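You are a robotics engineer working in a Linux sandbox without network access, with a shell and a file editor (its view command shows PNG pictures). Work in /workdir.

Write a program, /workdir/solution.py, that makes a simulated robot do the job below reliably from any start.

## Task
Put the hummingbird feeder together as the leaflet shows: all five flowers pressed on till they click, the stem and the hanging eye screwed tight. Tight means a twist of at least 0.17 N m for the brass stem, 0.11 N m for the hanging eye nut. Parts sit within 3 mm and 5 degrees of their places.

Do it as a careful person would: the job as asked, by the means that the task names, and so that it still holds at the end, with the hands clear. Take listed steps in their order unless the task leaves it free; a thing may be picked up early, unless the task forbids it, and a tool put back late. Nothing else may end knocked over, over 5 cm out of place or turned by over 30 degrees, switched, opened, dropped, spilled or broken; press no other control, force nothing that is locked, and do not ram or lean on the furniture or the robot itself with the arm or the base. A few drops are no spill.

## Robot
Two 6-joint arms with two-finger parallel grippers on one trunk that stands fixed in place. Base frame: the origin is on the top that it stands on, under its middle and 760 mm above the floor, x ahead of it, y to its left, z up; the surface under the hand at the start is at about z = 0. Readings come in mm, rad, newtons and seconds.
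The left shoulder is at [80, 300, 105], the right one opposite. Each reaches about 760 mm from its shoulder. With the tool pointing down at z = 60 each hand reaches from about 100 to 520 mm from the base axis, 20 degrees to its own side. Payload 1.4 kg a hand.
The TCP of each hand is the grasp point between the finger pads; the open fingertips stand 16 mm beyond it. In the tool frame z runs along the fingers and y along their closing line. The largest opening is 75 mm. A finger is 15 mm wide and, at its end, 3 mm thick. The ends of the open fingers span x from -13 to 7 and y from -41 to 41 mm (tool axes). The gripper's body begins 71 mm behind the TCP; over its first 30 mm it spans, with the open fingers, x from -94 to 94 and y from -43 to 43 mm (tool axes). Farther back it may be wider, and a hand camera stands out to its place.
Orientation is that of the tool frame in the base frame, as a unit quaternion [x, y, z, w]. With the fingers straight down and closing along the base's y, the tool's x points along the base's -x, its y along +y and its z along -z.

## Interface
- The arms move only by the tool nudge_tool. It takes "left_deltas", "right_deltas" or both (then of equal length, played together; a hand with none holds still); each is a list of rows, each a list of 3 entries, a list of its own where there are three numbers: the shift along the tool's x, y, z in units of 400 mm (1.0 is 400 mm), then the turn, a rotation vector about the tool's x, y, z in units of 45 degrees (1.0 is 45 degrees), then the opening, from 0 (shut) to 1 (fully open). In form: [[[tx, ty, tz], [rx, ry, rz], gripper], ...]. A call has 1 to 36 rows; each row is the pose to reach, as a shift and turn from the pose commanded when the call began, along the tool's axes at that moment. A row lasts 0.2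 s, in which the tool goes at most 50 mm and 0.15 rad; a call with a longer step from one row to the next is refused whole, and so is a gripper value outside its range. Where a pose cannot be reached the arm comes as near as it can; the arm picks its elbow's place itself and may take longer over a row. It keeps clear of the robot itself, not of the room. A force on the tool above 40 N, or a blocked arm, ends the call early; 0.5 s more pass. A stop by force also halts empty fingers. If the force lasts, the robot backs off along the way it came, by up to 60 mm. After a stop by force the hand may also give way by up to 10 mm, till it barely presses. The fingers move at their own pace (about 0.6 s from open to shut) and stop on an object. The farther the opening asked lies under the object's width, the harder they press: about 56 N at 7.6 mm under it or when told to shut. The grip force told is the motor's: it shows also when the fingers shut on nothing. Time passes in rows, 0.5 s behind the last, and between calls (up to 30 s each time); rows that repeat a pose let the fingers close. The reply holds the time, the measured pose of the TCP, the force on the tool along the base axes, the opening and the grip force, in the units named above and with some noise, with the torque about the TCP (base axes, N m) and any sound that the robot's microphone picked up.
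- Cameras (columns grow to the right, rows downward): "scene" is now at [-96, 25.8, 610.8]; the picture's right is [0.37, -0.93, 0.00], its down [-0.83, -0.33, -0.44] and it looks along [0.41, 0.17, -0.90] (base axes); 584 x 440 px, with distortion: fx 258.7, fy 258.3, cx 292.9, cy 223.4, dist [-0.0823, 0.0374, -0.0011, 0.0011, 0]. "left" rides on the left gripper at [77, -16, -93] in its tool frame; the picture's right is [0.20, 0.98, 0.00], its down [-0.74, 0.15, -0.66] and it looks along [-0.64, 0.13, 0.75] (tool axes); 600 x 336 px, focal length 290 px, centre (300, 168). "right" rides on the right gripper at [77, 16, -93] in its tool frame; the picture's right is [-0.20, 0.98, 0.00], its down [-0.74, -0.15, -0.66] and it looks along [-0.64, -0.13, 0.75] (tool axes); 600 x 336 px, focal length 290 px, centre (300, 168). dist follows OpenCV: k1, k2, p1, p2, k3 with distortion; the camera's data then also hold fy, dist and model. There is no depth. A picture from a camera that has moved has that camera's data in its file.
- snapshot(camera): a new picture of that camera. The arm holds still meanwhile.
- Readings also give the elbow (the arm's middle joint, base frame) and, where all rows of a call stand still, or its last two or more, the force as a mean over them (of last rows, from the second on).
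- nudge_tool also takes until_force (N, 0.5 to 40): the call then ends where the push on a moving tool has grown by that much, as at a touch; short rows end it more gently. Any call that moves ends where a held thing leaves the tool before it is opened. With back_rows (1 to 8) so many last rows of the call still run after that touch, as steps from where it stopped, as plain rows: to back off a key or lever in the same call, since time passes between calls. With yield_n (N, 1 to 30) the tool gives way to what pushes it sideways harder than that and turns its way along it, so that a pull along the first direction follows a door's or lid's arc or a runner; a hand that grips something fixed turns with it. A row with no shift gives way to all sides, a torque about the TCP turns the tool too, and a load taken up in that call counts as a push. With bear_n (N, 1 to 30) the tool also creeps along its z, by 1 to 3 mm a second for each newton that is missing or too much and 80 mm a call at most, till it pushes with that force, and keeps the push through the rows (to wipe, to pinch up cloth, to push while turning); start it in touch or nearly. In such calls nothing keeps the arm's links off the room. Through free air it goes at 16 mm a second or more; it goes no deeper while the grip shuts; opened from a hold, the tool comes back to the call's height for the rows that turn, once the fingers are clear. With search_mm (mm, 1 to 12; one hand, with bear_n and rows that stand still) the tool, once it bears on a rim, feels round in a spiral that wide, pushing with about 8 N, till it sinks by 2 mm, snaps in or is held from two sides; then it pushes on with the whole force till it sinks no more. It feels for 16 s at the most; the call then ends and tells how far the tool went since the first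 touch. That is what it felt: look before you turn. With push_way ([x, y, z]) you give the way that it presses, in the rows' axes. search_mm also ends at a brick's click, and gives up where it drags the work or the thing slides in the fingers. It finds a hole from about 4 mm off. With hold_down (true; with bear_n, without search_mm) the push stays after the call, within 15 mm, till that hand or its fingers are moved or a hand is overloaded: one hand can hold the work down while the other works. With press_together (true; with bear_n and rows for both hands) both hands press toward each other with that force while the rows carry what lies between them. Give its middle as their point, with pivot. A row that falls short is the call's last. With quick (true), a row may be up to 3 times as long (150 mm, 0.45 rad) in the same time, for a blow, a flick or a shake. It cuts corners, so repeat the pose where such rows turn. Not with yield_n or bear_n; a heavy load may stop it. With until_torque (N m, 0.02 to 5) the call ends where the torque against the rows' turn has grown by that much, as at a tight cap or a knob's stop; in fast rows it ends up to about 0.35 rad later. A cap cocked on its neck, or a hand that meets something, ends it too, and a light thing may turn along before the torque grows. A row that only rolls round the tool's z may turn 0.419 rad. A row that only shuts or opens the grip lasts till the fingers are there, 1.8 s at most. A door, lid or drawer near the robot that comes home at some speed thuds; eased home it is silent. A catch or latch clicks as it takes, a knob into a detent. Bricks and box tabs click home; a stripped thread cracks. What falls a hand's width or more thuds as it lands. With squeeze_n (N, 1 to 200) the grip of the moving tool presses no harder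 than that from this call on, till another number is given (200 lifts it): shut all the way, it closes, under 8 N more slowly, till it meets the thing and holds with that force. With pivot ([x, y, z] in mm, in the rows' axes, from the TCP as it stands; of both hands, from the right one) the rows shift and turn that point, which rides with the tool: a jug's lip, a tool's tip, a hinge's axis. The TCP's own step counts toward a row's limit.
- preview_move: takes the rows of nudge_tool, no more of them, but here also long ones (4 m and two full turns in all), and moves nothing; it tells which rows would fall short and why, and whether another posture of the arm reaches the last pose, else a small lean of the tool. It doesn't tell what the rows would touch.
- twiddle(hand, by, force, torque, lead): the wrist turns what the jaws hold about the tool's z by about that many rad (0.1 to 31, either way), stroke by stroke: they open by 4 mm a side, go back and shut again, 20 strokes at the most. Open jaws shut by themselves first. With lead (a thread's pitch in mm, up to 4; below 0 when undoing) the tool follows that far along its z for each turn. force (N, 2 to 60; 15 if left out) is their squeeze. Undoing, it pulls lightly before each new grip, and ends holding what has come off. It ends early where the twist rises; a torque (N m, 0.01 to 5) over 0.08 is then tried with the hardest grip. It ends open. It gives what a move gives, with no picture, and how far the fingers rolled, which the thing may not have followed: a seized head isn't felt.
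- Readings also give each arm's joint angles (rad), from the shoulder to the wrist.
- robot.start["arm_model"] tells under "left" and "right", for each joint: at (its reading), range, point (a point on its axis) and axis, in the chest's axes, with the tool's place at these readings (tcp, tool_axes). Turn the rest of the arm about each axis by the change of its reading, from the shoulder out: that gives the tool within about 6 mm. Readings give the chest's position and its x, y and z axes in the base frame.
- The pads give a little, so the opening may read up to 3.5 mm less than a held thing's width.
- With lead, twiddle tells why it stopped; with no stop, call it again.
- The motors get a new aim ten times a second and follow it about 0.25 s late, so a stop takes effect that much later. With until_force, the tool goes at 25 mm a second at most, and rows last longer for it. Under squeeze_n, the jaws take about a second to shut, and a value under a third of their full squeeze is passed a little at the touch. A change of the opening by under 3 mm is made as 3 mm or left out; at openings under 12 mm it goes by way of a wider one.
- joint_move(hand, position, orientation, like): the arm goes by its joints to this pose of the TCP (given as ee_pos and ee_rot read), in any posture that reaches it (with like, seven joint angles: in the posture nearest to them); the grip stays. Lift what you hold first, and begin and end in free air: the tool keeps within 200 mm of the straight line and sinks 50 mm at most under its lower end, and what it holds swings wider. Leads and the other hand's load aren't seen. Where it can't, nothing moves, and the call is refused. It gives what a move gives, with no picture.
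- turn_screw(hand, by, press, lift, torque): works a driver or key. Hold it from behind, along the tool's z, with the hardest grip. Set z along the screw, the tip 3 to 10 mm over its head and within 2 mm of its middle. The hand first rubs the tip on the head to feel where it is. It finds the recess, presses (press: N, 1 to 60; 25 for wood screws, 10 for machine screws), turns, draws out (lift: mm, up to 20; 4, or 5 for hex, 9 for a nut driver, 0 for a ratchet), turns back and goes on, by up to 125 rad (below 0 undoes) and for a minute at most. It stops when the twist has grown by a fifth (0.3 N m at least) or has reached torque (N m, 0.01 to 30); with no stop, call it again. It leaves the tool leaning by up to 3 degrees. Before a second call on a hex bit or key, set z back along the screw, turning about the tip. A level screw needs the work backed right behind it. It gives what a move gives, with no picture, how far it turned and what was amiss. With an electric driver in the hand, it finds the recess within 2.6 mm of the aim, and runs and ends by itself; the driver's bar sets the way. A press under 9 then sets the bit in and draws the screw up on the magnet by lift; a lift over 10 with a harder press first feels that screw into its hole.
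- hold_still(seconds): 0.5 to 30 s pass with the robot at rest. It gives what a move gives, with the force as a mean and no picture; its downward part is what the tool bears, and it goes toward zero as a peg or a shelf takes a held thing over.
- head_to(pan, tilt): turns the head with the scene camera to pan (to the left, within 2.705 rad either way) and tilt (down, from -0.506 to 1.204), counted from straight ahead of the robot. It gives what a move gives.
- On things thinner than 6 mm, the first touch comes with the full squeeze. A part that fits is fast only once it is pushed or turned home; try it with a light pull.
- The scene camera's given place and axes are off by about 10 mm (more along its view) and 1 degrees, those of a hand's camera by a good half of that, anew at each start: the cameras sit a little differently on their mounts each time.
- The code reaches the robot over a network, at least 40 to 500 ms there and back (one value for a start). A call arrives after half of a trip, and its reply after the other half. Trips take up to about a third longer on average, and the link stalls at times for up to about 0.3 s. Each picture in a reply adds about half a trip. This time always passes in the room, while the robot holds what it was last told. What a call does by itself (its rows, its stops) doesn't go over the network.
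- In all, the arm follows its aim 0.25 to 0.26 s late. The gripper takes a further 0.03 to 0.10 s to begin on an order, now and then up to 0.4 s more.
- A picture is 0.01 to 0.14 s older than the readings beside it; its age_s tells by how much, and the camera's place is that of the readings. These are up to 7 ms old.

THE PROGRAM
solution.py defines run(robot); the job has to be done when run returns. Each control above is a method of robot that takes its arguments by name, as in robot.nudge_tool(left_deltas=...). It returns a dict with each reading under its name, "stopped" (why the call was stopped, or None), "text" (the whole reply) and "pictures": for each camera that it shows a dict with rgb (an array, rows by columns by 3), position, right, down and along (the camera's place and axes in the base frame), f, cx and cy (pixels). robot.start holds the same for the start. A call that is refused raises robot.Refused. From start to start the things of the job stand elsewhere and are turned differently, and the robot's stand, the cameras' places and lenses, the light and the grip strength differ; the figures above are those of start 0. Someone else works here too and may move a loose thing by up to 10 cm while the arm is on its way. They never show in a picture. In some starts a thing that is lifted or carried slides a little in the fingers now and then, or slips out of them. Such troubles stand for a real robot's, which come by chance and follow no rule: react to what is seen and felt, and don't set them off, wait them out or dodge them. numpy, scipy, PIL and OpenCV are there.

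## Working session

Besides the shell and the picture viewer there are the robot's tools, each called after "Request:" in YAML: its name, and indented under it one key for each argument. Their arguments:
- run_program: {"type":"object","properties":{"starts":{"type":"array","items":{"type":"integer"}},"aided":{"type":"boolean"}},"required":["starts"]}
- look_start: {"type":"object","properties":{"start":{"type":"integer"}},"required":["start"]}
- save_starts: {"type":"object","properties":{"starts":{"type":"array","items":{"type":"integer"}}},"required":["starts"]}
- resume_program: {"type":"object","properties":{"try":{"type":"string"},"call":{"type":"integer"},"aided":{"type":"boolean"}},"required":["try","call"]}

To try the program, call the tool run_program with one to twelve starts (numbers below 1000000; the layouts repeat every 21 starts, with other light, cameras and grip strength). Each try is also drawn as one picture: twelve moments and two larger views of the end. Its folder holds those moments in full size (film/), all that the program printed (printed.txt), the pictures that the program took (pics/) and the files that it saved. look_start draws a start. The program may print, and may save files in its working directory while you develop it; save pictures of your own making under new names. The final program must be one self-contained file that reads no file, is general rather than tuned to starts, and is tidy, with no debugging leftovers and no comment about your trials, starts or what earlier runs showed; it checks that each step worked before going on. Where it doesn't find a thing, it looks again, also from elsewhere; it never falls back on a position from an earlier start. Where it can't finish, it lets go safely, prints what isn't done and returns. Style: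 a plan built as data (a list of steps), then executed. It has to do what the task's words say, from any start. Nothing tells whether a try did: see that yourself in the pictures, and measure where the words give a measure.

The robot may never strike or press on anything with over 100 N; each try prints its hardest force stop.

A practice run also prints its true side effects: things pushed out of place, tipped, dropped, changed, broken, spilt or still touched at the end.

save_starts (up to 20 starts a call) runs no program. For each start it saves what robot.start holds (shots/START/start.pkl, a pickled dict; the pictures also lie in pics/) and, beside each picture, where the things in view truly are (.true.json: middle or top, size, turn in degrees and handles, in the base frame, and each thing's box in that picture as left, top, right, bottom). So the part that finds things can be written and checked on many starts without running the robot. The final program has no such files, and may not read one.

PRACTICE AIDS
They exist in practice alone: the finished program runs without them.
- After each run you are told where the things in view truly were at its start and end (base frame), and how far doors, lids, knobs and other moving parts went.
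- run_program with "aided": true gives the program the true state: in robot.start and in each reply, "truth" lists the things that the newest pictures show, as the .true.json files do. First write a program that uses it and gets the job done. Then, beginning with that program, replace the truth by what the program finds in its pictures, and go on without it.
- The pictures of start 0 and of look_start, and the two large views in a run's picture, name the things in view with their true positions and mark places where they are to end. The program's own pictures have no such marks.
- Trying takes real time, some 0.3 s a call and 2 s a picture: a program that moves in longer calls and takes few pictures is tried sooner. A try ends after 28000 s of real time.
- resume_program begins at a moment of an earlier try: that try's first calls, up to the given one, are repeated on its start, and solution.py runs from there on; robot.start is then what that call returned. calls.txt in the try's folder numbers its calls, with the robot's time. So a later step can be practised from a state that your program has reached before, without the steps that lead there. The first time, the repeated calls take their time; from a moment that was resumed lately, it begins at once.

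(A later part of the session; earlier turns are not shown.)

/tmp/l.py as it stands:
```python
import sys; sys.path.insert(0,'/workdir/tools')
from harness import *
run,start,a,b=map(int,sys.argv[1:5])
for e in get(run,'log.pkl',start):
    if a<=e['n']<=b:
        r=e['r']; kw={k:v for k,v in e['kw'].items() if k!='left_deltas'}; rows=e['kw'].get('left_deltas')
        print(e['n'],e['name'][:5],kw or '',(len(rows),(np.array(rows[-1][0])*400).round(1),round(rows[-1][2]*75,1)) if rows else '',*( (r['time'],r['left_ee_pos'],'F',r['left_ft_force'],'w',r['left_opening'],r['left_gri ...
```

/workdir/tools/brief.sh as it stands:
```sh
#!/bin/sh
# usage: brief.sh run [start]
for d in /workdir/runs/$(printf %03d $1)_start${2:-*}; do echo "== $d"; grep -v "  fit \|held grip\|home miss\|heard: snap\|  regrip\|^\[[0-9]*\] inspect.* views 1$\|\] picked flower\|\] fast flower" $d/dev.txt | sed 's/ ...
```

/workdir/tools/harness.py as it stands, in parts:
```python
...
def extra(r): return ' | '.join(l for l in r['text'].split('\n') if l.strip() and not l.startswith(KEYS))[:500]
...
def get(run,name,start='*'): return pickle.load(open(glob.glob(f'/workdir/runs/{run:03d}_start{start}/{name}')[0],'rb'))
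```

```bash
cd /workdir; W=100 tools/brief.sh 38 | grep -v "twist\|\] picked\|put_down basin\|fast stem\|fast nut"
```

```text
== /workdir/runs/038_start32
[32] calibrated 24 [ 0.9   0.49  2.9  -0.15  0.56 -0.15  1.16  0.31 -3.66 -0.25  0.02  0.27 -0.1  -1
[32] survey flower[215, 202, 4]l0; flower[206, 270, 4]l0; basin[172, -136, 0]l0; flower[154, 114, 4]
[46] DONE stand the basin within reach t 137.2 real 166 basin[196, -43, 35]t0y67 basin[196, -43, 35]
[63] seated cover False from rest [-1.11  0.08 23.  ] F [1.8, -3.3, 11.1]
[65] seated cover False from rest [-1.1  -0.11 22.97] F [1.4, -1.6, 8.9]
[67] seated cover False from rest [-1.04 -0.46 23.06] F [2.5, -4.3, 8.8]
[69] seated cover True from rest [-1.27  1.41  1.68] F [2.0, -4.8, 5.6]
[74] DONE lay the cover on the basin t 203.6 real 288 cover[195, -42, 43]t0y127 basin[194, -42, 35]t
[89] seated flower True from rest [ 0.03 -0.95  1.8 ] F [0.0, -0.8, 4.7]
[97] DONE press flower 1 on till it clicks t 248.0 real 376 
[103] TROUBLE the fingers do not get down beside the flower in do>set_on>fetch>pick | left hand out 
[109] find_feeder 2 [180.77 -44.14  -0.62]
[113] inspect f+f-f-f?f-f+f-f-f-f- views 2
[142] survey flower[156, 110, 4]l0; cup[465, 153, 23]l90; stem[258, 119, 17]l92; nut[248, 107, 35]l9
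[144] TROUBLE the flower is not where it was in do>set_on>fetch>pick | taken
[162] find_feeder 0 [179.72 -43.18  -0.71]
[162] TROUBLE the feeder is not found in take_stock | taken
[180] find_feeder 0 [179.72 -43.18  -0.71]
[180] TROUBLE the feeder is not found in take_stock | taken
== /workdir/runs/038_start37
[32] calibrated 34 [ 0.88  0.25 -2.86  1.36 -0.38  1.75 -0.45 -0.85  5.33 -0.19 -0.67 -0.05 -0.2  -1
[32] survey flower[280, 188, 4]l0; flower[281, 248, 4]l0; flower[340, 186, 4]l0; flower[341, 246, 4]
[46] DONE stand the basin within reach t 153.4 real 176 basin[178, -18, 35]t0y-18 basin[178, -18, 35
[61] seated cover False from rest [-0.27  0.52 22.97] F [0.9, -3.5, 9.8]
[63] seated cover False from rest [-0.33 -0.47 22.83] F [2.0, -3.3, 10.4]
[65] seated cover True from rest [-0.43  0.28  1.44] F [1.1, -2.6, 1.7]
[70] DONE lay the cover on the basin t 217.5 real 288 cover[179, -17, 43]t0y-157 basin[178, -17, 35]
[89] seated flower True from rest [ 0.25 -1.22  1.03] F [2.4, -5.2, 7.7]
[98] DONE press flower 1 on till it clicks t 281.3 real 412 
[113] seated flower True from rest [ 0.02 -1.56  1.15] F [0.9, -1.8, 5.2]
[122] DONE press flower 2 on till it clicks t 334.4 real 517 
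[137] seated flower True from rest [-0.84  0.8   2.79] F [0.9, -2.1, 7.5]
[144] DONE press flower 3 on till it clicks t 385.5 real 627 
[159] seated flower False from rest [-2.61 -4.93  8.19] F [0.7, -1.7, 11.4]
[162] seated flower False from rest [-3.34 -5.13  8.18] F [1.9, -2.5, 10.8]
[165] seated flower False from rest [-4.04 -5.25  8.37] F [0.2, -3.6, 11.4]
[168] seated flower False from rest [-1.58 -4.45  7.66] F [2.3, -3.9, 11.7]
[171] seated flower False from rest [-1.89 -4.41  7.74] F [1.6, -0.7, 11.4]
[178] seated flower True from rest [-1.23 -0.39  2.16] F [0.6, 0.2, 4.6]
[187] DONE press flower 4 on till it clicks t 483.9 real 908 
[201] seated flower True from rest [-0.99 -0.26  2.82] F [-0.9, -1.1, 5.3]
[209] DONE press flower 5 on till it clicks t 533.9 real 1001 
[209] upending None
[220] put_down stem [345.24 231.32  17.07] lean 92 tilt 1
[222] upending (0, array([ 0.13,  0.5 , -0.86]))
[234] put_down stem [300.24 231.32   4.  ] lean 0 tilt 59
[250] seated stem True from rest [ 0.53 -1.33  1.69] F [1.7, -3.9, 6.8]
[298]    text stopped in row 3 (left hand): the torque grew by the amount asked; the commanded pose 
[310] tighten True
[317] inspect s+f+f+f+f?f+s+f+f+f+f+f+ views 2
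[317] DONE screw the brass stem tight t 858.4 real 1815 stem[181, -16, 107]t0y-123 basin[181, -16, 3
[335] seated cup True from rest [-0.11 -1.13  1.41] F [1.4, -2.1, 1.5]
[342] inspect c+f?f+f?f?f+c+f+f+f+f+f+ views 2
[342] DONE slide the ant moat cup onto the stem t 917.1 real 1907 cup[181, -16, 132]t0y-146 basin[18
[359] seated nut False from rest [-0.53  1.32  2.23] F [0.9, -2.6, 4.8]
[362] seated nut False from rest [-0.22  0.85  2.32] F [0.8, -2.6, 5.6]
[365] seated nut True from rest [ 2.41 -1.4  -1.29] F [1.1, -3.0, 3.7]
[434]    text stopped in row 13 (left hand): the torque grew by the amount asked; the commanded pose
[446] tighten True
[453] inspect n+f?f+f?f?f?n+f+f+f+f+f+ views 2
[453] DONE screw the hanging eye tight t 1231.1 real 2589 nut[182, -16, 166]t0y-37 walnut[298, -459,
[455] TROUBLE a pose is out of reach in withdraw>travel | 
== /workdir/runs/038_start40
[32] calibrated 42 [ 0.85  0.12  1.39  0.33  0.19 -1.04  4.13 -2.06 -1.58  0.44 -0.31  0.03 -0.13 -1
[32] survey flower[228, 129, 4]l0; flower[272, 202, 4]l0; flower[271, 263, 4]l0; flower[211, 202, 4]
[47] DONE stand the basin within reach t 135.3 real 158 basin[192, -20, 35]t0y153 basin[192, -20, 35
[64] seated cover False from rest [-0.27  0.33 21.93] F [2.0, -2.4, 10.4]
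[66] seated cover False from rest [-0.07 -0.1  22.04] F [2.0, -4.0, 10.2]
[68] seated cover True from rest [-1.85  1.65  0.27] F [1.7, -2.8, 2.6]
[73] DONE lay the cover on the basin t 193.6 real 264 cover[191, -17, 43]t0y-158 basin[191, -18, 35]
[88] seated flower True from rest [ 0.11 -0.71  2.06] F [0.9, -2.7, 6.3]
[97] DONE press flower 1 on till it clicks t 237.1 real 356 
[114] seated flower True from rest [0.24 1.03 2.58] F [0.7, -1.3, 2.9]
[123] DONE press flower 2 on till it clicks t 285.2 real 454 
[138] seated flower True from rest [-0.13  0.41  2.33] F [0.4, -0.9, 4.6]
[147] DONE press flower 3 on till it clicks t 329.8 real 552 
[164] seated flower True from rest [ 0.79 -0.13  2.06] F [0.5, -1.9, 5.9]
[172] DONE press flower 4 on till it clicks t 375.0 real 642 
[178] TROUBLE the fingers do not get down beside the flower in do>set_on>fetch>pick | left hand out 
[184] find_feeder 2 [184.87 -18.06  -0.91]
[215] survey flower[211, 263, 4]l0; cup[344, 239, 4]l0; stem[346, 143, 4]l0; nut[319, 135, 16]l90 re
[221] TROUBLE the fingers do not get down beside the flower in do>set_on>fetch>pick | left hand out 
[227] find_feeder 2 [185.01 -18.33  -0.87]
[258] survey flower[211, 262, 4]l0; cup[344, 239, 4]l0; stem[345, 143, 4]l0; nut[318, 134, 16]l90 re
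[278] seated flower True from rest [ 1.16 -0.64  0.97] F [1.2, -3.0, 7.2]
[286] DONE press flower 5 on till it clicks t 618.7 real 978 
[301] seated stem False from rest [-0.89  0.4   5.06] F [1.6, -2.4, 6.9]
[304] seated stem True from rest [ 2.07 -1.19  1.38] F [2.0, -3.0, 7.3]
[347]    text stopped in row 8 (left hand): the torque grew by the amount asked; the commanded pose 
[356] tighten True
[363] inspect s+f+f+f?f+f+s+f+f+f+f+f+ views 2
[363] DONE screw the brass stem tight t 840.1 real 1576 stem[188, -18, 107]t0y-8 basin[188, -18, 35]
[383] seated cup True from rest [-0.23  0.02  1.63] F [2.1, -4.3, 5.7]
[390] inspect c+f+f?f?f+f?c+f+f+f+f+f+ views 2
[390] DONE slide the ant moat cup onto the stem t 892.4 real 1668 cup[188, -17, 132]t0y-146 basin[18
[390] upending (20, array([ 0.47, -0.2 , -0.86]))
[398] TROUBLE there is no free way in do>set_on>fetch>stand_up>put_down>travel | taken
[402] put_down nut [277.92 196.38  16.1 ] lean 90 tilt 1
[408] find_feeder 2 [181.   -18.08  -0.09]
[412] inspect c+f+f?f?f+f?c+f+f+f+f+f+ views 2
[499] survey nut[256, 209, 4]l0 real 1975
[502] TROUBLE the nut is not where it was in do>set_on>fetch>pick | taken
[508] find_feeder 2 [181.25 -17.93  -0.17]
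[512] inspect c+f+f?f?f+f?c+f+f+f+f+f+ views 2
[570] survey nut[255, 208, 4]l0 real 2163
[573] TROUBLE the nut is not where it was in do>set_on>fetch>pick | taken
[579] find_feeder 2 [181.24 -18.25  -0.28]
[583] inspect c+f+f?f?f+f?c+f+f+f+f+f+ views 2
[612] survey nut[254, 208, 4]l0 real 2275
[614] TROUBLE the nut is not where it was in do>set_on>fetch>pick | taken
```

```bash
cd /workdir; sed -i 's/extra(r)\[:100\]/extra(r)[:int(sys.argv[5]) if len(sys.argv)>5 else 100]/' /tmp/l.py; python3 /tmp/l.py 38 32 98 108 300;  python3 /tmp/l.py 38 40 175 178 300; python3 - <<'EOF'
import sys; sys.path.insert(0,'/workdir/tools')
from harness import *
import re
for s in (32,37,40):
    print(s,[(e['n'],re.sub(r'stops so far[^|]*','',extra(e['r']))[:70]) for e in get(38,'log.pkl',s) if 'left hand' in extra(e['r']) and 'torque grew' not in extra(e['r'])])
EOF
```

```text
98 nudge  (18, array([276.6, 138.9, -39.6]), 75.0) 253.3 [214.7, 268.6, 71.4] F [-2.2, -0.2, -1.0] w 75.0 0.1 
99 snaps {'camera': 'left'}  taken
100 nudge  (6, array([ 5.2,  1.5, 29.7]), 45.0) 255.7 [219.2, 268.2, 65.1] F [-1.9, -0.6, -0.4] w 45.2 0.0 left hand out of reach, approached as far as the arm can: row 3 (row 3: the arm would meet the robot's body; short by 12.0 mm and 0.035 rad)
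101 nudge  (2, array([ 2. , -0.1,  7.1]), 45.0) 256.6 [219.2, 268.1, 65.0] F [0.1, -1.1, 0.8] w 45.2 0.0 left hand out of reach, approached as far as the arm can: row 1 (row 1: the arm would meet the robot's body; short by 8.0 mm and 0.0 rad)
102 nudge  (4, array([ 2.1, -0.2,  7.7]), 45.0) 257.7 [219.2, 268.1, 65.0] F [0.8, 0.2, 0.6] w 45.2 0.1 left hand out of reach, approached as far as the arm can: row 2 (row 2: the arm would meet the robot's body; short by 5.0 mm and 0.0 rad)
103 nudge  (10, array([ 9.3, -0.7, 33.8]), 45.0) 258.6 [219.2, 268.1, 65.0] F [-1.0, 0.1, 1.4] w 45.2 0.0 left hand out of reach, approached as far as the arm can: row 1 (row 1: the arm would meet the robot's body; short by 4.0 mm and 0.0 rad)
104 nudge  (2, array([0, 0, 0]), 59.2) 259.9 [219.1, 268.1, 64.9] F [0.2, -0.9, 0.7] w 59.2 0.1 
105 nudge  (8, array([-20.2,   0.5, -63.8]), 59.2) 262.2 [221.5, 269.1, 126.7] F [-0.5, -0.4, -2.0] w 59.2 0.1 
106 nudge  (19, array([  35.3, -213.7, -167.9]), 75.0) 266.8 [139.6, 65.2, 279.8] F [-0.2, 1.8, -2.8] w 75.0 0.1 left hand out of reach, approached as far as the arm can: row 18 (row 18: joint 4 at its end (1 is at the shoulder); short by 7.0 mm and 0.035 rad)
107 snaps {'camera': 'left'}  taken
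108 nudge  (2, array([-0.,  0.,  0.]), 75.0) 268.5 [139.5, 65.1, 279.8] F [1.2, 1.5, -3.8] w 75.0 0.1 
175 nudge  (6, array([ 7.1,  3.2, 34. ]), 45.0) 382.5 [215.5, 261.5, 42.7] F [-0.2, -1.5, 1.5] w 45.0 0.1 
176 nudge  (2, array([ 1.8, -0.1,  7.2]), 45.0) 383.4 [214.9, 261.8, 41.5] F [-0.5, -1.1, 1.6] w 45.0 0.0 left hand out of reach, approached as far as the arm can: row 1 (row 1: the arm would meet the robot's body; short by 6.0 mm and 0.0 rad)
177 nudge  (4, array([ 1.9, -0.1,  7.7]), 45.0) 384.5 [215.6, 262.1, 40.1] F [-0.7, -0.8, 0.7] w 45.0 0.1 left hand out of reach, approached as far as the arm can: row 2 (row 2: the arm would meet the robot's body; short by 5.0 mm and 0.0 rad)
178 nudge  (4, array([ 2.8, -0.1, 11.2]), 45.0) 385.4 [215.6, 262.1, 40.1] F [0.0, -1.9, 1.8] w 45.0 0.1 left hand out of reach, approached as far as the arm can: row 1 (row 1: the arm would meet the robot's body; short by 3.0 mm and 0.0 rad)
32 [(100, 'left hand out of reach, approached as far as the arm can: row 3 (row 3'), (101, 'left hand out of reach, approached as far as the arm can: row 1 (row 1'), (102, 'left hand out of reach, approached as far as the arm can: row 2 (row 2'), (103, 'left hand out of reach, approached as far as the arm can: row 1 (row 1'), (106, 'left hand out of reach, approached as far as the arm can: row 18 (row '), (112, 'left hand out of reach, approached as far as the arm can: row 5 (row 5'), (114, 'left hand out of reach, approached as far as the arm can: row 3 (row 3'), (116, 'left hand out of reach, approached as far as the arm can: row 1 (row 1'), (118, 'left hand out of reach, approached as far as the arm can: row 24 (row '), (119, 'left hand out of reach, approached as far as the arm can: row 1 (row 1'), (121, 'left hand out of reach, approached as far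 as the arm can: row 2 (row 2'), (125, 'left hand out of reach, approached as far as the arm can: row 3 (row 3'), (127, 'left hand out of reach, approached as far as the arm can: row 1 (row 1'), (131, 'left hand out of reach, approached as far as the arm can: row 5 (row 5'), (133, 'left hand out of reach, approached as far as the arm can: row 1 (row 1'), (135, 'left hand out of reach, approached as far as the arm can: row 1 (row 1'), (139, 'left hand out of reach, approached as far as the arm can: row 8 (row 8'), (141, 'left hand out of reach, approached as far as the arm can: row 2 (row 2'), (143, 'left hand out of reach, approached as far as the arm can: row 8 (row 8'), (146, 'left hand out of reach, approached as far as the arm can: row 1 (row 1'), (147, 'left hand out of reach, approached as far as the arm can: row 1 (row 1'), (159, 'left hand out of reach, approached as far as the arm can: row 8 (row 8')]
37 []
40 [(176, 'left hand out of reach, approached as far as the arm can: row 1 (row 1'), (177, 'left hand out of reach, approached as far as the arm can: row 2 (row 2'), (178, 'left hand out of reach, approached as far as the arm can: row 1 (row 1'), (221, 'left hand out of reach, approached as far as the arm can: row 4 (row 4')]
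```

View /workdir/runs/038_start32/film.png

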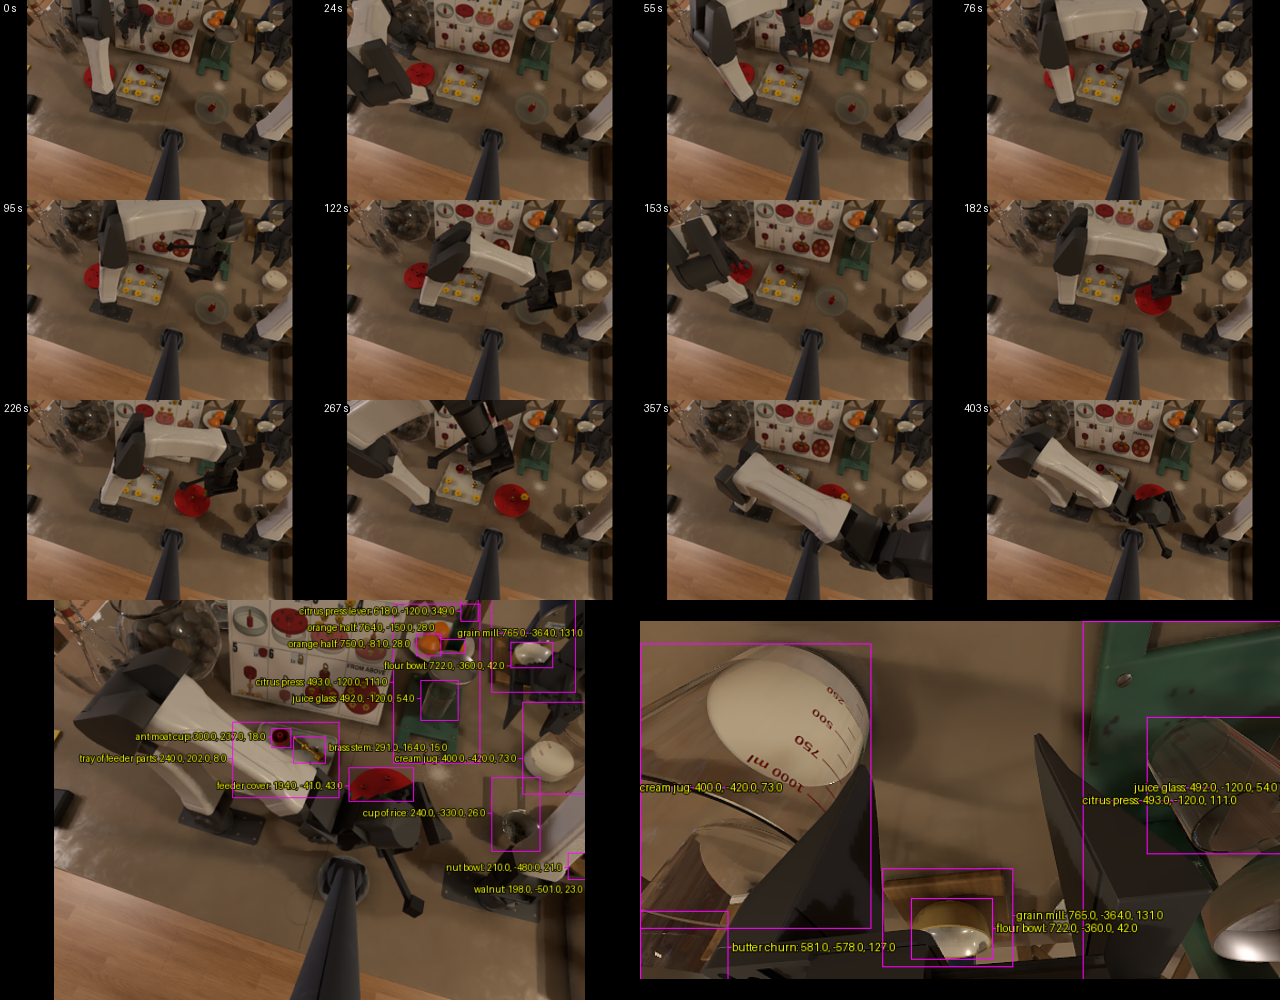

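```bash
cd /workdir; ls; wc -l src/*; cat src/a_base.py src/b_arm.py
```

```text
old
pics
runs
shots
solution.py
src
start0
tools
view
  120 src/a_base.py
  230 src/b_arm.py
  163 src/c_vision.py
  110 src/d_calib.py
  162 src/e_shapes.py
  195 src/f_find.py
  213 src/g_motion.py
  171 src/h_watch.py
  375 src/i_job.py
 1739 total
"""Puts the hummingbird feeder together with the left arm, guided by its hand camera.

The arm first calibrates itself on the parts it sees. Each part is then found by its outline,
picked up, measured in the fingers against its seat in one picture, and set on, pressed or screwed.
"""
from collections import Counter
from dataclasses import dataclass, field
from functools import lru_cache
from itertools import groupby, product, takewhile

import cv2
import numpy as np
from scipy import ndimage as ndi
from scipy.spatial import ConvexHull
from scipy.spatial.transform import Rotation

# ---------------------------------------------------------------- geometry (mm, degrees)

UP = np.array([0.0, 0.0, 1.0])


def unit(v):
    v = np.asarray(v, float)
    return v / np.maximum(np.linalg.norm(v, axis=-1, keepdims=True), 1e-12)


def spin(axis, degrees):
    return cv2.Rodrigues(np.radians(degrees) * np.asarray(axis, float))[0]


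def rotvec(matrix):
    return Rotation.from_matrix(matrix).as_rotvec()


def pose(rotation=np.eye(3), position=(0, 0, 0)):
    out = np.eye(4)
    out[:3, :3], out[:3, 3] = rotation, position
    return out


def inverse(t):
    return np.linalg.inv(t)


def carry(t, points):
    return np.asarray(points, float) @ t[:3, :3].T + t[:3, 3]


def shifted(t, offset):
    return pose(t[:3, :3], t[:3, 3] + offset)


def turned(t, axis, degrees, about):
    r = spin(axis, degrees)
    return pose(r, about - r @ about) @ t


def separation(a, b, lever):
    """How far two poses are apart, a turn counting as the way that the end of a lever goes."""
    angle = np.arccos(np.clip((np.trace(a[:3, :3].T @ b[:3, :3]) - 1) / 2, -1, 1))
    return max(np.linalg.norm(b[:3, 3] - a[:3, 3]), lever * angle)


def between(a, b, share):
    w = rotvec(a[:3, :3].T @ b[:3, :3])
    return pose(a[:3, :3] @ spin(np.degrees(w), share), a[:3, 3] + share * (b[:3, 3] - a[:3, 3]))


def heading(degrees):
    return np.array([np.cos(np.radians(degrees)), np.sin(np.radians(degrees)), 0.0])


def bearing(v):
    return np.degrees(np.arctan2(v[1], v[0]))


def wrap(degrees):
    return (degrees + 180) % 360 - 180


def lean_of(t):
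    return np.degrees(np.arccos(np.clip(t[2, 2], -1, 1)))


def righted(t, lean=0.0):
    """The motion about its own origin that leaves a thing with this lean."""
    axis = np.cross(t[:3, 2], UP) if abs(t[2, 2]) < 1 - 1e-9 else t[:3, 1]
    return turned(np.eye(4), unit(axis), lean_of(t) - lean, t[:3, 3])


def hand_rotation(azimuth, tilt, lean=0.0):
    """Camera facing along the azimuth, fingers tilted forward from straight down."""
    down = np.diag([-1.0, 1.0, -1.0])
    return spin(UP, azimuth) @ spin([0, 1, 0], -tilt) @ spin([1, 0, 0], lean) @ down


def solve(residuals, x, scale, rounds=10):
    """Robust least squares; returns the solution and its residuals."""
    def cost(r):
        return np.log1p((r / scale) ** 2).sum()

    x = np.array(x, float)
    r = residuals(x)
    for _ in range(rounds):
        jac = np.stack([(residuals(x + 1e-4 * e) - r) / 1e-4 for e in np.eye(len(x))], 1)
        weighted = jac / (1 + (r / scale) ** 2)[:, None]
        step = np.linalg.solve(weighted.T @ jac + 1e-9 * np.eye(len(x)), weighted.T @ r)
        for share in (1, 0.4, 0.1):
            trial = residuals(x - share * step)
            if cost(trial) < cost(r):
                break
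        else:
            break
        gain = cost(r) - cost(trial)
        x, r = x - share * step, trial
        if gain < 1e-4 * cost(r):
            break
    return x, r


# ---------------------------------------------------------------- the arm

JOINTS = [0, 1, 3, 4, 5, 6]
FRICTION_LAG = np.array([5, 8, 9, 6.5, 6, 7.5]) * 1e-3
STIFFNESS = np.array([80, 80, 80, 10, 10, 10])
SHAKE = (2.4, -2.2, 2, -1.8, 1.6, -1.4, 1.3, -1.2, 1.1, -1, 0.9, -0.8, 0.7, -0.5, 0)
SHAKE_WAY = np.array([1, 1, -1, 1, 1, 1])
FULL_OPENING = 75.0
TIP = 14.6
CAMERA_MOUNT = pose(Rotation.from_matrix(np.array(
    [[0.2028, 0.9792, 0], [-0.7383, 0.153, -0.6569], [-0.6433, 0.133, 0.754]]).T).as_matrix(),
    [77.4, -15.9, -92.6])
FOCAL, CENTRE = 290.2, np.array([299.5, 167.5])

# What calibration finds: offsets of joints 2 to 6, the base's height, the camera's shift and turn, the base's tilt.
OFFSETS, HEIGHT, CAMERA, TILT = slice(0, 5), 5, slice(6, 12), slice(12, 14)
USUAL_ERROR = np.array([1.0, 0, 0, 0, 0, 0, 0, 0, 0, 0, 0, 0, -0.1, -1.15])
ERROR_SPREAD = np.array([0.8, 1.5, 3, 3, 3, 5, 4, 4, 7, 0.6, 0.6, 0.6, 0.15, 0.25])
JOINT_PLAY = np.radians([0.15, 0.05, 0.05, 0.1, 0.18, 0.1])


class Trouble(Exception):
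    """A step did not go as it should."""


class Camera:
    def __init__(self, tool, error):
        e = error[CAMERA]
        self.pose = tool @ CAMERA_MOUNT @ pose(spin(e[3:6], 1), e[:3])
        self.position = self.pose[:3, 3]

    def local(self, points):
        return (np.asarray(points, float) - self.position) @ self.pose[:3, :3]

    def project(self, points):
        p = self.local(points)
        return CENTRE + FOCAL * p[..., :2] / np.maximum(p[..., 2:], 1.0)

    def rays(self, pixels):
        p = (np.asarray(pixels, float) - CENTRE) / FOCAL
        return np.concatenate([p, np.ones_like(p[..., :1])], -1) @ self.pose[:3, :3].T

    def at_height(self, pixels, z):
        rays = self.rays(pixels)
        reach = (z - self.position[2]) / np.minimum(rays[..., 2], -1e-3)
        return self.position + rays * reach[..., None]


class Arm:
    """The left arm, moved by true poses: its calibration stands between them and the motors."""

    def __init__(self, robot):
        self.robot, self.reply = robot, robot.start
        model = robot.start["arm_model"]["left"]
        chest = np.array(robot.start["chest position"])
        self.rest = np.array(model["at"])[JOINTS]
        self.limits = np.array(model["range"])[JOINTS]
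        self.points = np.array(model["point"])[JOINTS] + chest
        self.axes = unit(np.array(model["axis"])[JOINTS])
        self.home = pose(Rotation.from_matrix(np.array(model["tool_axes"]).T).as_matrix(),
                         np.array(model["tcp"]) + chest)
        self.error = USUAL_ERROR
        self.opening, self.clicked = FULL_OPENING, False
        self.anchor()

    def forward(self, q, jacobian=False):
        t, points, axes = np.eye(4), [], []
        for point, axis, angle in zip(self.points, self.axes, np.degrees(q - self.rest)):
            points.append(carry(t, point))
            axes.append(t[:3, :3] @ axis)
            r = spin(axis, angle)
            t = t @ pose(r, point - r @ point)
        t = t @ self.home
        if jacobian:
            return t, np.vstack([np.cross(axes, t[:3, 3] - points).T, 200 * np.array(axes).T])
        return t

    def offsets(self, error):
        return np.radians(np.r_[0, error[OFFSETS]])

    def stand(self, error):
        """The motion that takes the arm's base to where it truly is."""
        return shifted(turned(np.eye(4), np.r_[error[TILT], 0], 1, self.points[0]), error[HEIGHT] * UP)

    def joints_for(self, target, near=None):
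        """Joint readings at which the tool truly has this pose, or None if out of reach."""
        target = inverse(self.stand(self.error)) @ target
        if near is None:
            q = self.rest.copy()
            q[0] = -np.radians(self.outward(target[:3, 3]))
        else:
            q = near + self.offsets(self.error)
        for _ in range(40):
            t, jac = self.forward(q, True)
            miss = np.r_[target[:3, 3] - t[:3, 3], 200 * rotvec(target[:3, :3] @ t[:3, :3].T)]
            if np.abs(miss).max() < 0.01:
                q = q - self.offsets(self.error)
                return q if self.leeway(q) > 0.03 else None
            step = np.linalg.solve(jac.T @ jac + 25 * np.eye(6), jac.T @ miss)
            q = q + step * min(1, 0.4 / np.abs(step).max())
        return None

    def leeway(self, q):
        return min((q - self.limits[:, 0]).min(), (self.limits[:, 1] - q).min())

    def outward(self, point):
        return bearing(np.asarray(point)[:2] - self.points[0, :2])

    def joints(self):
        return np.array(self.reply["left_joint angles"])[JOINTS]

    def read_pose(self):
        return pose(self.forward(self.joints())[:3, :3], self.reply["left_ee_pos"])

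    def correct(self, read, q, error=None):
        error = self.error if error is None else error
        return self.stand(error) @ self.forward(q + self.offsets(error)) @ inverse(self.forward(q)) @ read

    def pose_at(self, q):
        return self.stand(self.error) @ self.forward(q + self.offsets(self.error))

    def where(self):
        return self.correct(self.read_pose(), self.joints())

    def width(self):
        return self.reply["left_opening"]

    def twist(self):
        """The clockwise twist in N m: the mean of the reading and of what the wrist's lag tells."""
        return (self.reply["left_moment"][2] + STIFFNESS[5] * (self.joints()[5] - self.aim[5])) / 2

    def anchor(self):
        """Takes the place where the arm rests for the place it is told to be."""
        self.command, self.lead, self.push = self.read_pose(), np.zeros(6), 0.0
        self.aim = self.joints()
        for _ in range(2):
            t, jac = self.forward(self.aim, True)
            self.aim = self.aim + np.linalg.pinv(jac) @ np.r_[self.command[:3, 3] - t[:3, 3], 0, 0, 0]

    def send(self, rows, **options):
        self.reply = self.robot.nudge_tool(left_deltas=rows, **options)
        self.clicked |= "snap" in self.reply["text"]

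    def play(self, postures, **options):
        """Sends joint postures as rows of tool poses. Tells whether a stop that was asked for came."""
        poses, longest = [self.command], 90 if options.get("quick") else 45
        for goal in map(self.forward, postures):
            last = poses[-1]
            count = int(separation(last, goal, 320) / longest) + 1
            poses += [between(last, goal, i / count) for i in range(1, count)] + [goal]
        for first in range(1, len(poses), 36):
            batch = poses[first:first + 36]
            steps = [inverse(self.command) @ t for t in batch]
            rows = [[(s[:3, 3] / 400).tolist(), (rotvec(s[:3, :3]) / (np.pi / 4)).tolist(),
                     float(self.opening / FULL_OPENING)] for s in steps]
            self.send(rows, **options)
            if self.reply["stopped"]:
                self.anchor()
                if "until_torque" in options and "torque" in self.reply["stopped"]:
                    return True
                raise Trouble(self.reply["stopped"])
            self.command = batch[-1]
        return False

    def track(self, waypoints, step=30.0, start=None):
        """Joint postures along straight lines through true poses, or None if out of reach."""
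        q, postures = self.aim if start is None else start, []
        here = self.pose_at(q)
        for goal in waypoints:
            count = int(separation(here, goal, 222) / step) + 1
            for i in range(count):
                q = self.joints_for(between(here, goal, (i + 1) / count), q)
                if q is None:
                    return None
                postures.append(q)
            here = goal
        return postures + [q]

    def follow(self, postures, push=0.0, release=False, settle=False, **options):
        """Goes through postures, each joint led by its friction, and comes to push down with so many N.

        Releasing lets the push die away over the last rows. Settling shakes the friction off at the end.
        """
        postures, rows = postures + postures[-1:] * (2 + int(abs(push - self.push) / 3) - len(postures)), []
        for i, q in enumerate(postures, 1):
            wanted = min(push, 3 * (len(postures) - i)) if release else push
            self.lead = np.clip(self.lead + (q - self.aim) / 1e-3, -1, 1)
            self.aim, self.push = q, self.push + np.clip(wanted - self.push, -3, 3)
            rows.append(q + self.lead * FRICTION_LAG - self.push * self.forward(q, True)[1][2] / 1000 / STIFFNESS)
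        if settle:
            rows += [self.aim + a * SHAKE_WAY * FRICTION_LAG for a in SHAKE]
        stopped = self.play(rows, **options)
        if settle:
            self.anchor()
        return stopped

    def move(self, *waypoints, step=30.0, **options):
        postures = self.track(waypoints, step)
        if postures is None:
            raise Trouble("a pose is out of reach")
        return self.follow(postures, **options)

    def home_in(self, goal):
        """Creeps till the readings show the tool right over or at the goal. Gives the pose that was aimed at."""
        aimed = goal
        for _ in range(4):
            self.move(aimed, step=2)
            miss = (goal - self.where())[:3, 3] * [1, 1, 0]
            if np.linalg.norm(miss) < 0.45:
                break
            aimed = shifted(aimed, 0.8 * miss)
        return aimed

    def press(self, newtons):
        if newtons != self.push:
            self.follow([self.aim], newtons)

    def grip(self, opening, **options):
        self.opening = min(opening, FULL_OPENING)
        row = [[0, 0, 0], [0, 0, 0], float(self.opening / FULL_OPENING)]
        self.send([row] * 2, **options)
        return self.width()

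    def look(self):
        picture = self.robot.snapshot(camera="left")["pictures"]["left"]
        axes = np.array([picture["right"], picture["down"], picture["along"]]).T
        camera = pose(Rotation.from_matrix(axes).as_matrix(), picture["position"])
        return View(self, picture["rgb"], camera @ inverse(CAMERA_MOUNT))
```

```bash
cd /workdir; cat src/g_motion.py
```

```text
# ---------------------------------------------------------------- moving among the parts

BODY = np.array([[x, y, z] for x in (-94, 94) for y in (-45, 45) for z in (-71, -180)])
TRAY_HALF, TRAY_RIM, TALLEST_LOOSE = 110.0, 16.0, 104.0
MARGIN, BITE, SLACK = 14.0, 6.0, 14.0
SHOULDER, ELBOW = np.eye(6)[1:3]
LIFTS = (0, 0.05, 0.1, 0.17, 0.26, 0.38, 0.5, 0.65, 0.8)
LEVERS = np.array([380, 380, 330, 300, 300, 280])
CLEAR_PIXEL = np.array([300.0, 90.0])


def holding(point, azimuth, tilt):
    """The tool pose with a point between the pads, near their ends."""
    r = hand_rotation(azimuth, tilt)
    return pose(r, point - (TIP - BITE) * r[:, 2])


def azimuth_of(tool):
    return bearing(tool[:3, 1]) - 90


def paced(corners):
    """Postures along a path through joint space that sets out and arrives slowly."""
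    length, marks = np.r_[0, np.cumsum(np.abs(np.diff(corners, axis=0) * LEVERS).max(1) + 1e-6)], [0]
    while marks[-1] < length[-1]:
        marks.append(marks[-1] + min(36, 8 + 0.7 * marks[-1], 4 + 0.4 * (length[-1] - marks[-1])))
    return list(np.stack([np.interp(marks[1:], length, column) for column in np.transpose(corners)], 1))


class Gauge:
    """Tells how much room the hand and its load have at a tool pose."""

    def __init__(self, things, width, load=None):
        pieces = hand_pieces(width) + [BODY] + ([load.points()] if load else [])
        self.hulls, self.corners = [faces(piece) for piece in pieces], np.concatenate(pieces)
        self.points = np.concatenate([np.zeros((0, 3))] + [thing.points() for thing in things])

    def gap(self, tool):
        local = carry(inverse(tool), self.points)
        local = local[np.linalg.norm(local, axis=1) < 220]
        return min(outside(planes, local).min(initial=100) for planes in self.hulls)

    def room(self, tool, floor):
        above = carry(tool, self.corners)[:, 2].min() - floor
        return min(above, self.gap(tool))

    def fits(self, tool, gap):
        """Whether the fingers are clear of the table, the body of the tray's rim, and all of the things."""
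        tips = carry(tool, self.corners[:8])[:, 2].min()
        return tips > 0 and carry(tool, BODY)[:, 2].min() > TRAY_RIM + 3 and self.gap(tool) > gap


class Bench:
    """The arm among the things it knows of. The held part's pose is in the tool frame.

    While in doubt, it takes it that things may be anywhere.
    """

    def __init__(self, robot):
        self.arm = Arm(robot)
        self.loose, self.feeder, self.held, self.tray = [], [], None, None
        self.in_doubt, self.setbacks = True, 0

    def gauge(self):
        width = self.held.width() if self.held else max(self.arm.width(), self.arm.opening)
        return Gauge(self.loose + self.feeder, width, self.held)

    def floor(self):
        """The height above which there is nothing but what the arm knows of."""
        return TALLEST_LOOSE if self.in_doubt else TRAY_RIM

    def skyline(self):
        """The height that the hand keeps above on its way, since the feeder may be moved at any time."""
        return max([self.floor()] + [thing.top() for thing in self.feeder])

    def reaches(self, *tools, leeway=0.07):
        postures = (self.arm.joints_for(tool) if self.in_bounds(tool) else None for tool in tools)
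        return all(q is not None and self.arm.leeway(q) > leeway for q in postures)

    def in_bounds(self, tool):
        """Whether the hand is clear of the trunk, of what stands at the left and of the leaflet behind the tray."""
        x, y, z = carry(tool, BODY).T
        before_leaflet = self.tray is None or (x - 0.6 * z).max() < self.tray[0] + TRAY_HALF + 10
        return before_leaflet and y.max() < 600 and np.linalg.norm(carry(tool, [0, 0, -70])[:2]) > 95

    def travel(self, goal, floor=None, settle=False):
        """Goes to a pose or a posture, lifting the arm at the shoulder or elbow as far as the things need it."""
        start, end = self.arm.aim, goal if goal.ndim == 1 else self.arm.joints_for(goal)
        if end is None:
            raise Trouble("a pose is out of reach")
        gauge, floor = self.gauge(), floor or self.skyline()

        def clear(a, b, height, need):
            return all(gauge.room(self.arm.pose_at(q), height) > need for q in paced([a, b])[::-1])

        def lifted(q):
            need = min(MARGIN, gauge.room(self.arm.pose_at(q), TRAY_RIM)) - 3
            high = [(lift, q - lift * SHOULDER) for lift in LIFTS] + [(0.5 + lift, q - lift * ELBOW) for lift in LIFTS]
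            return [(cost, up) for cost, up in high
                    if clear(up, up, floor, MARGIN) and self.arm.leeway(up) > 0 and clear(q, up, TRAY_RIM, need)]

        for (_, up), (_, over) in sorted(product(lifted(start), lifted(end)), key=lambda p: p[0][0] + p[1][0]):
            if clear(over, up, floor, MARGIN):
                self.arm.follow(paced([start, up, over, end]), settle=settle)
                return
        raise Trouble("there is no free way")

    def rise(self, height):
        """Goes straight up by so much, or as far as the arm can."""
        here = self.arm.pose_at(self.arm.aim)
        for share in (1, 0.8, 0.6, 0.4, 0.2):
            postures = self.arm.track([shifted(here, share * height * UP)], 9)
            if postures:
                self.arm.follow(postures)
                return

    def look_at(self, point, azimuth, tilt, distance, berth=MARGIN):
        """Takes a picture of a point from the free pose that is nearest to the wanted one."""
        self.arm.opening = FULL_OPENING
        gauge = self.gauge()
        changes = product((0, 25, 50, 80, 120), (0, 20, -20, 45, -45, 75, -75, 110, -110), (0, 10, -10, 20, 32))
        for farther, turn, more in sorted(changes, key=lambda c: 0.6 * c[0] + abs(c[1]) + 2 * abs(c[2])):
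            r = hand_rotation(azimuth + turn, tilt + more)
            camera = Camera(pose(r), self.arm.error)
            tool = pose(r, point - camera.position - (distance + farther) * unit(camera.rays(CLEAR_PIXEL)))
            if gauge.room(tool, self.floor()) > MARGIN + 2 and gauge.gap(tool) > berth and self.reaches(tool):
                self.travel(tool)
                return self.arm.look()
        raise Trouble("there is no free view")

    def grasps(self, thing, tilts):
        """Tool poses at which the open hand fits round a loose part, the handiest first.

        After a setback another side is tried first.
        """
        point, period = thing.grip(), SHAPES[thing.kind].period
        gauge = Gauge([t for t in self.loose + self.feeder if t is not thing], thing.width() + SLACK)
        handy = self.arm.outward(point) + (0, 0, 55, -55)[self.setbacks % 4]
        if lying(thing.pose):
            options = [(0, bearing(thing.pose[:3, 2]) + turn) for turn in (0, 180)]
        else:
            options = [(80 * bool(period and turn % period), bearing(thing.pose[:3, 0]) + turn)
                       for turn in range(0, 360, 12)]
        options.sort(key=lambda o: o[0] + abs(wrap(o[1] - handy)))
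        for gap, tilt, (_, azimuth) in product((5, 1.5), tilts, options):
            tool = holding(point, azimuth, tilt)
            above = shifted(tool, self.headroom(thing, tool) * UP)
            if gauge.fits(tool, gap) and gauge.fits(shifted(tool, 15 * UP), gap) and self.reaches(tool, above):
                yield tool

    def headroom(self, thing, tool):
        """How far the hand has to rise for its fingertips to pass over a thing."""
        return thing.top() + TIP + 8 - tool[2, 3]

    def close_on(self, thing):
        if abs(self.arm.grip(0, squeeze_n=KINDS[thing.kind].squeeze) - thing.width()) > 4:
            raise Trouble(f"the fingers did not get the {thing.kind}")

    def pick(self, thing, tool):
        """Takes a last look at a loose part, grips it with the tool's pose corrected, and lifts it."""
        planned = thing.grip()
        view = self.look_at(thing.points().mean(0), azimuth_of(tool), 10, 170)
        found = refine(view, thing.kind, thing.pose, 14)
        if found.support < PLAIN:
            raise Trouble(f"the {thing.kind} is not where it was")
        turn = wrap(bearing(found.pose[:3, 2]) - bearing(thing.pose[:3, 2])) * lying(thing.pose)
        thing.pose = found.pose
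        tool = shifted(turned(tool, UP, turn, planned), thing.grip() - planned)
        self.arm.opening = thing.width() + SLACK
        self.travel(shifted(tool, self.headroom(thing, tool) * UP), TRAY_RIM)
        self.arm.move(shifted(tool, 8 * UP), step=9)
        self.arm.move(tool, step=4)
        short = self.arm.where()[2, 3] - tool[2, 3]
        if short > 2.5:
            self.arm.move(shifted(tool, -short * UP), step=4)
        if self.arm.where()[2, 3] > tool[2, 3] + 4.5:
            raise Trouble(f"the fingers do not get down beside the {thing.kind}")
        self.close_on(thing)
        held = Thing(thing.kind, inverse(self.arm.where()) @ thing.pose, thing.upturned)
        square = unit(held.pose[:3, 2] * [1, 0, 1])
        held.pose = turned(held.pose, np.cross(held.pose[:3, 2], square), np.degrees(1), held.grip())
        held.pose = shifted(held.pose, -held.grip() * [0, 1, 0])
        self.held, self.arm.clicked = held, False
        self.loose.remove(thing)
        self.rise(32)

    def sight_held(self, view):
        """Measures how the part sits in the fingers."""
        tool, shape = view.tool(), SHAPES[self.held.kind]
        t, _ = slide([view], shape, tool @ self.held.pose, 7, view.camera().pose[:3, :2].T)
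        across = unit(np.cross(tool[:3, 1], t[:3, 2]))
        axes = np.array([across, np.cross(t[:3, 2], across), t[:3, 2]]).T
        pivot = carry(inverse(self.held.pose), self.held.grip())
        sway = KINDS[self.held.kind].sway
        found = fit(view, shape, t, [2, 1, 2, sway / 5, sway, 15 * bool(shape.period)], pivot, axes)
        if found.support < 0.35:
            raise Trouble(f"the {self.held.kind} is not seen in the fingers")
        self.held.pose = inverse(tool) @ found.pose

    def carrying(self, place, azimuth, lean=0.0):
        """The tool pose that has the held part upright, or leaning, with its foot at a place."""
        tool = pose(hand_rotation(azimuth, 0))
        tool = righted(tool @ self.held.pose, lean) @ tool
        return shifted(tool, place - (tool @ self.held.pose)[:3, 3])

    def let_go(self, thing):
        """Opens the fingers round a thing and rises clear of it."""
        self.arm.press(0)
        self.arm.grip(self.arm.width() + SLACK)
        self.held = None
        self.rise(self.headroom(thing, self.arm.where()))
```

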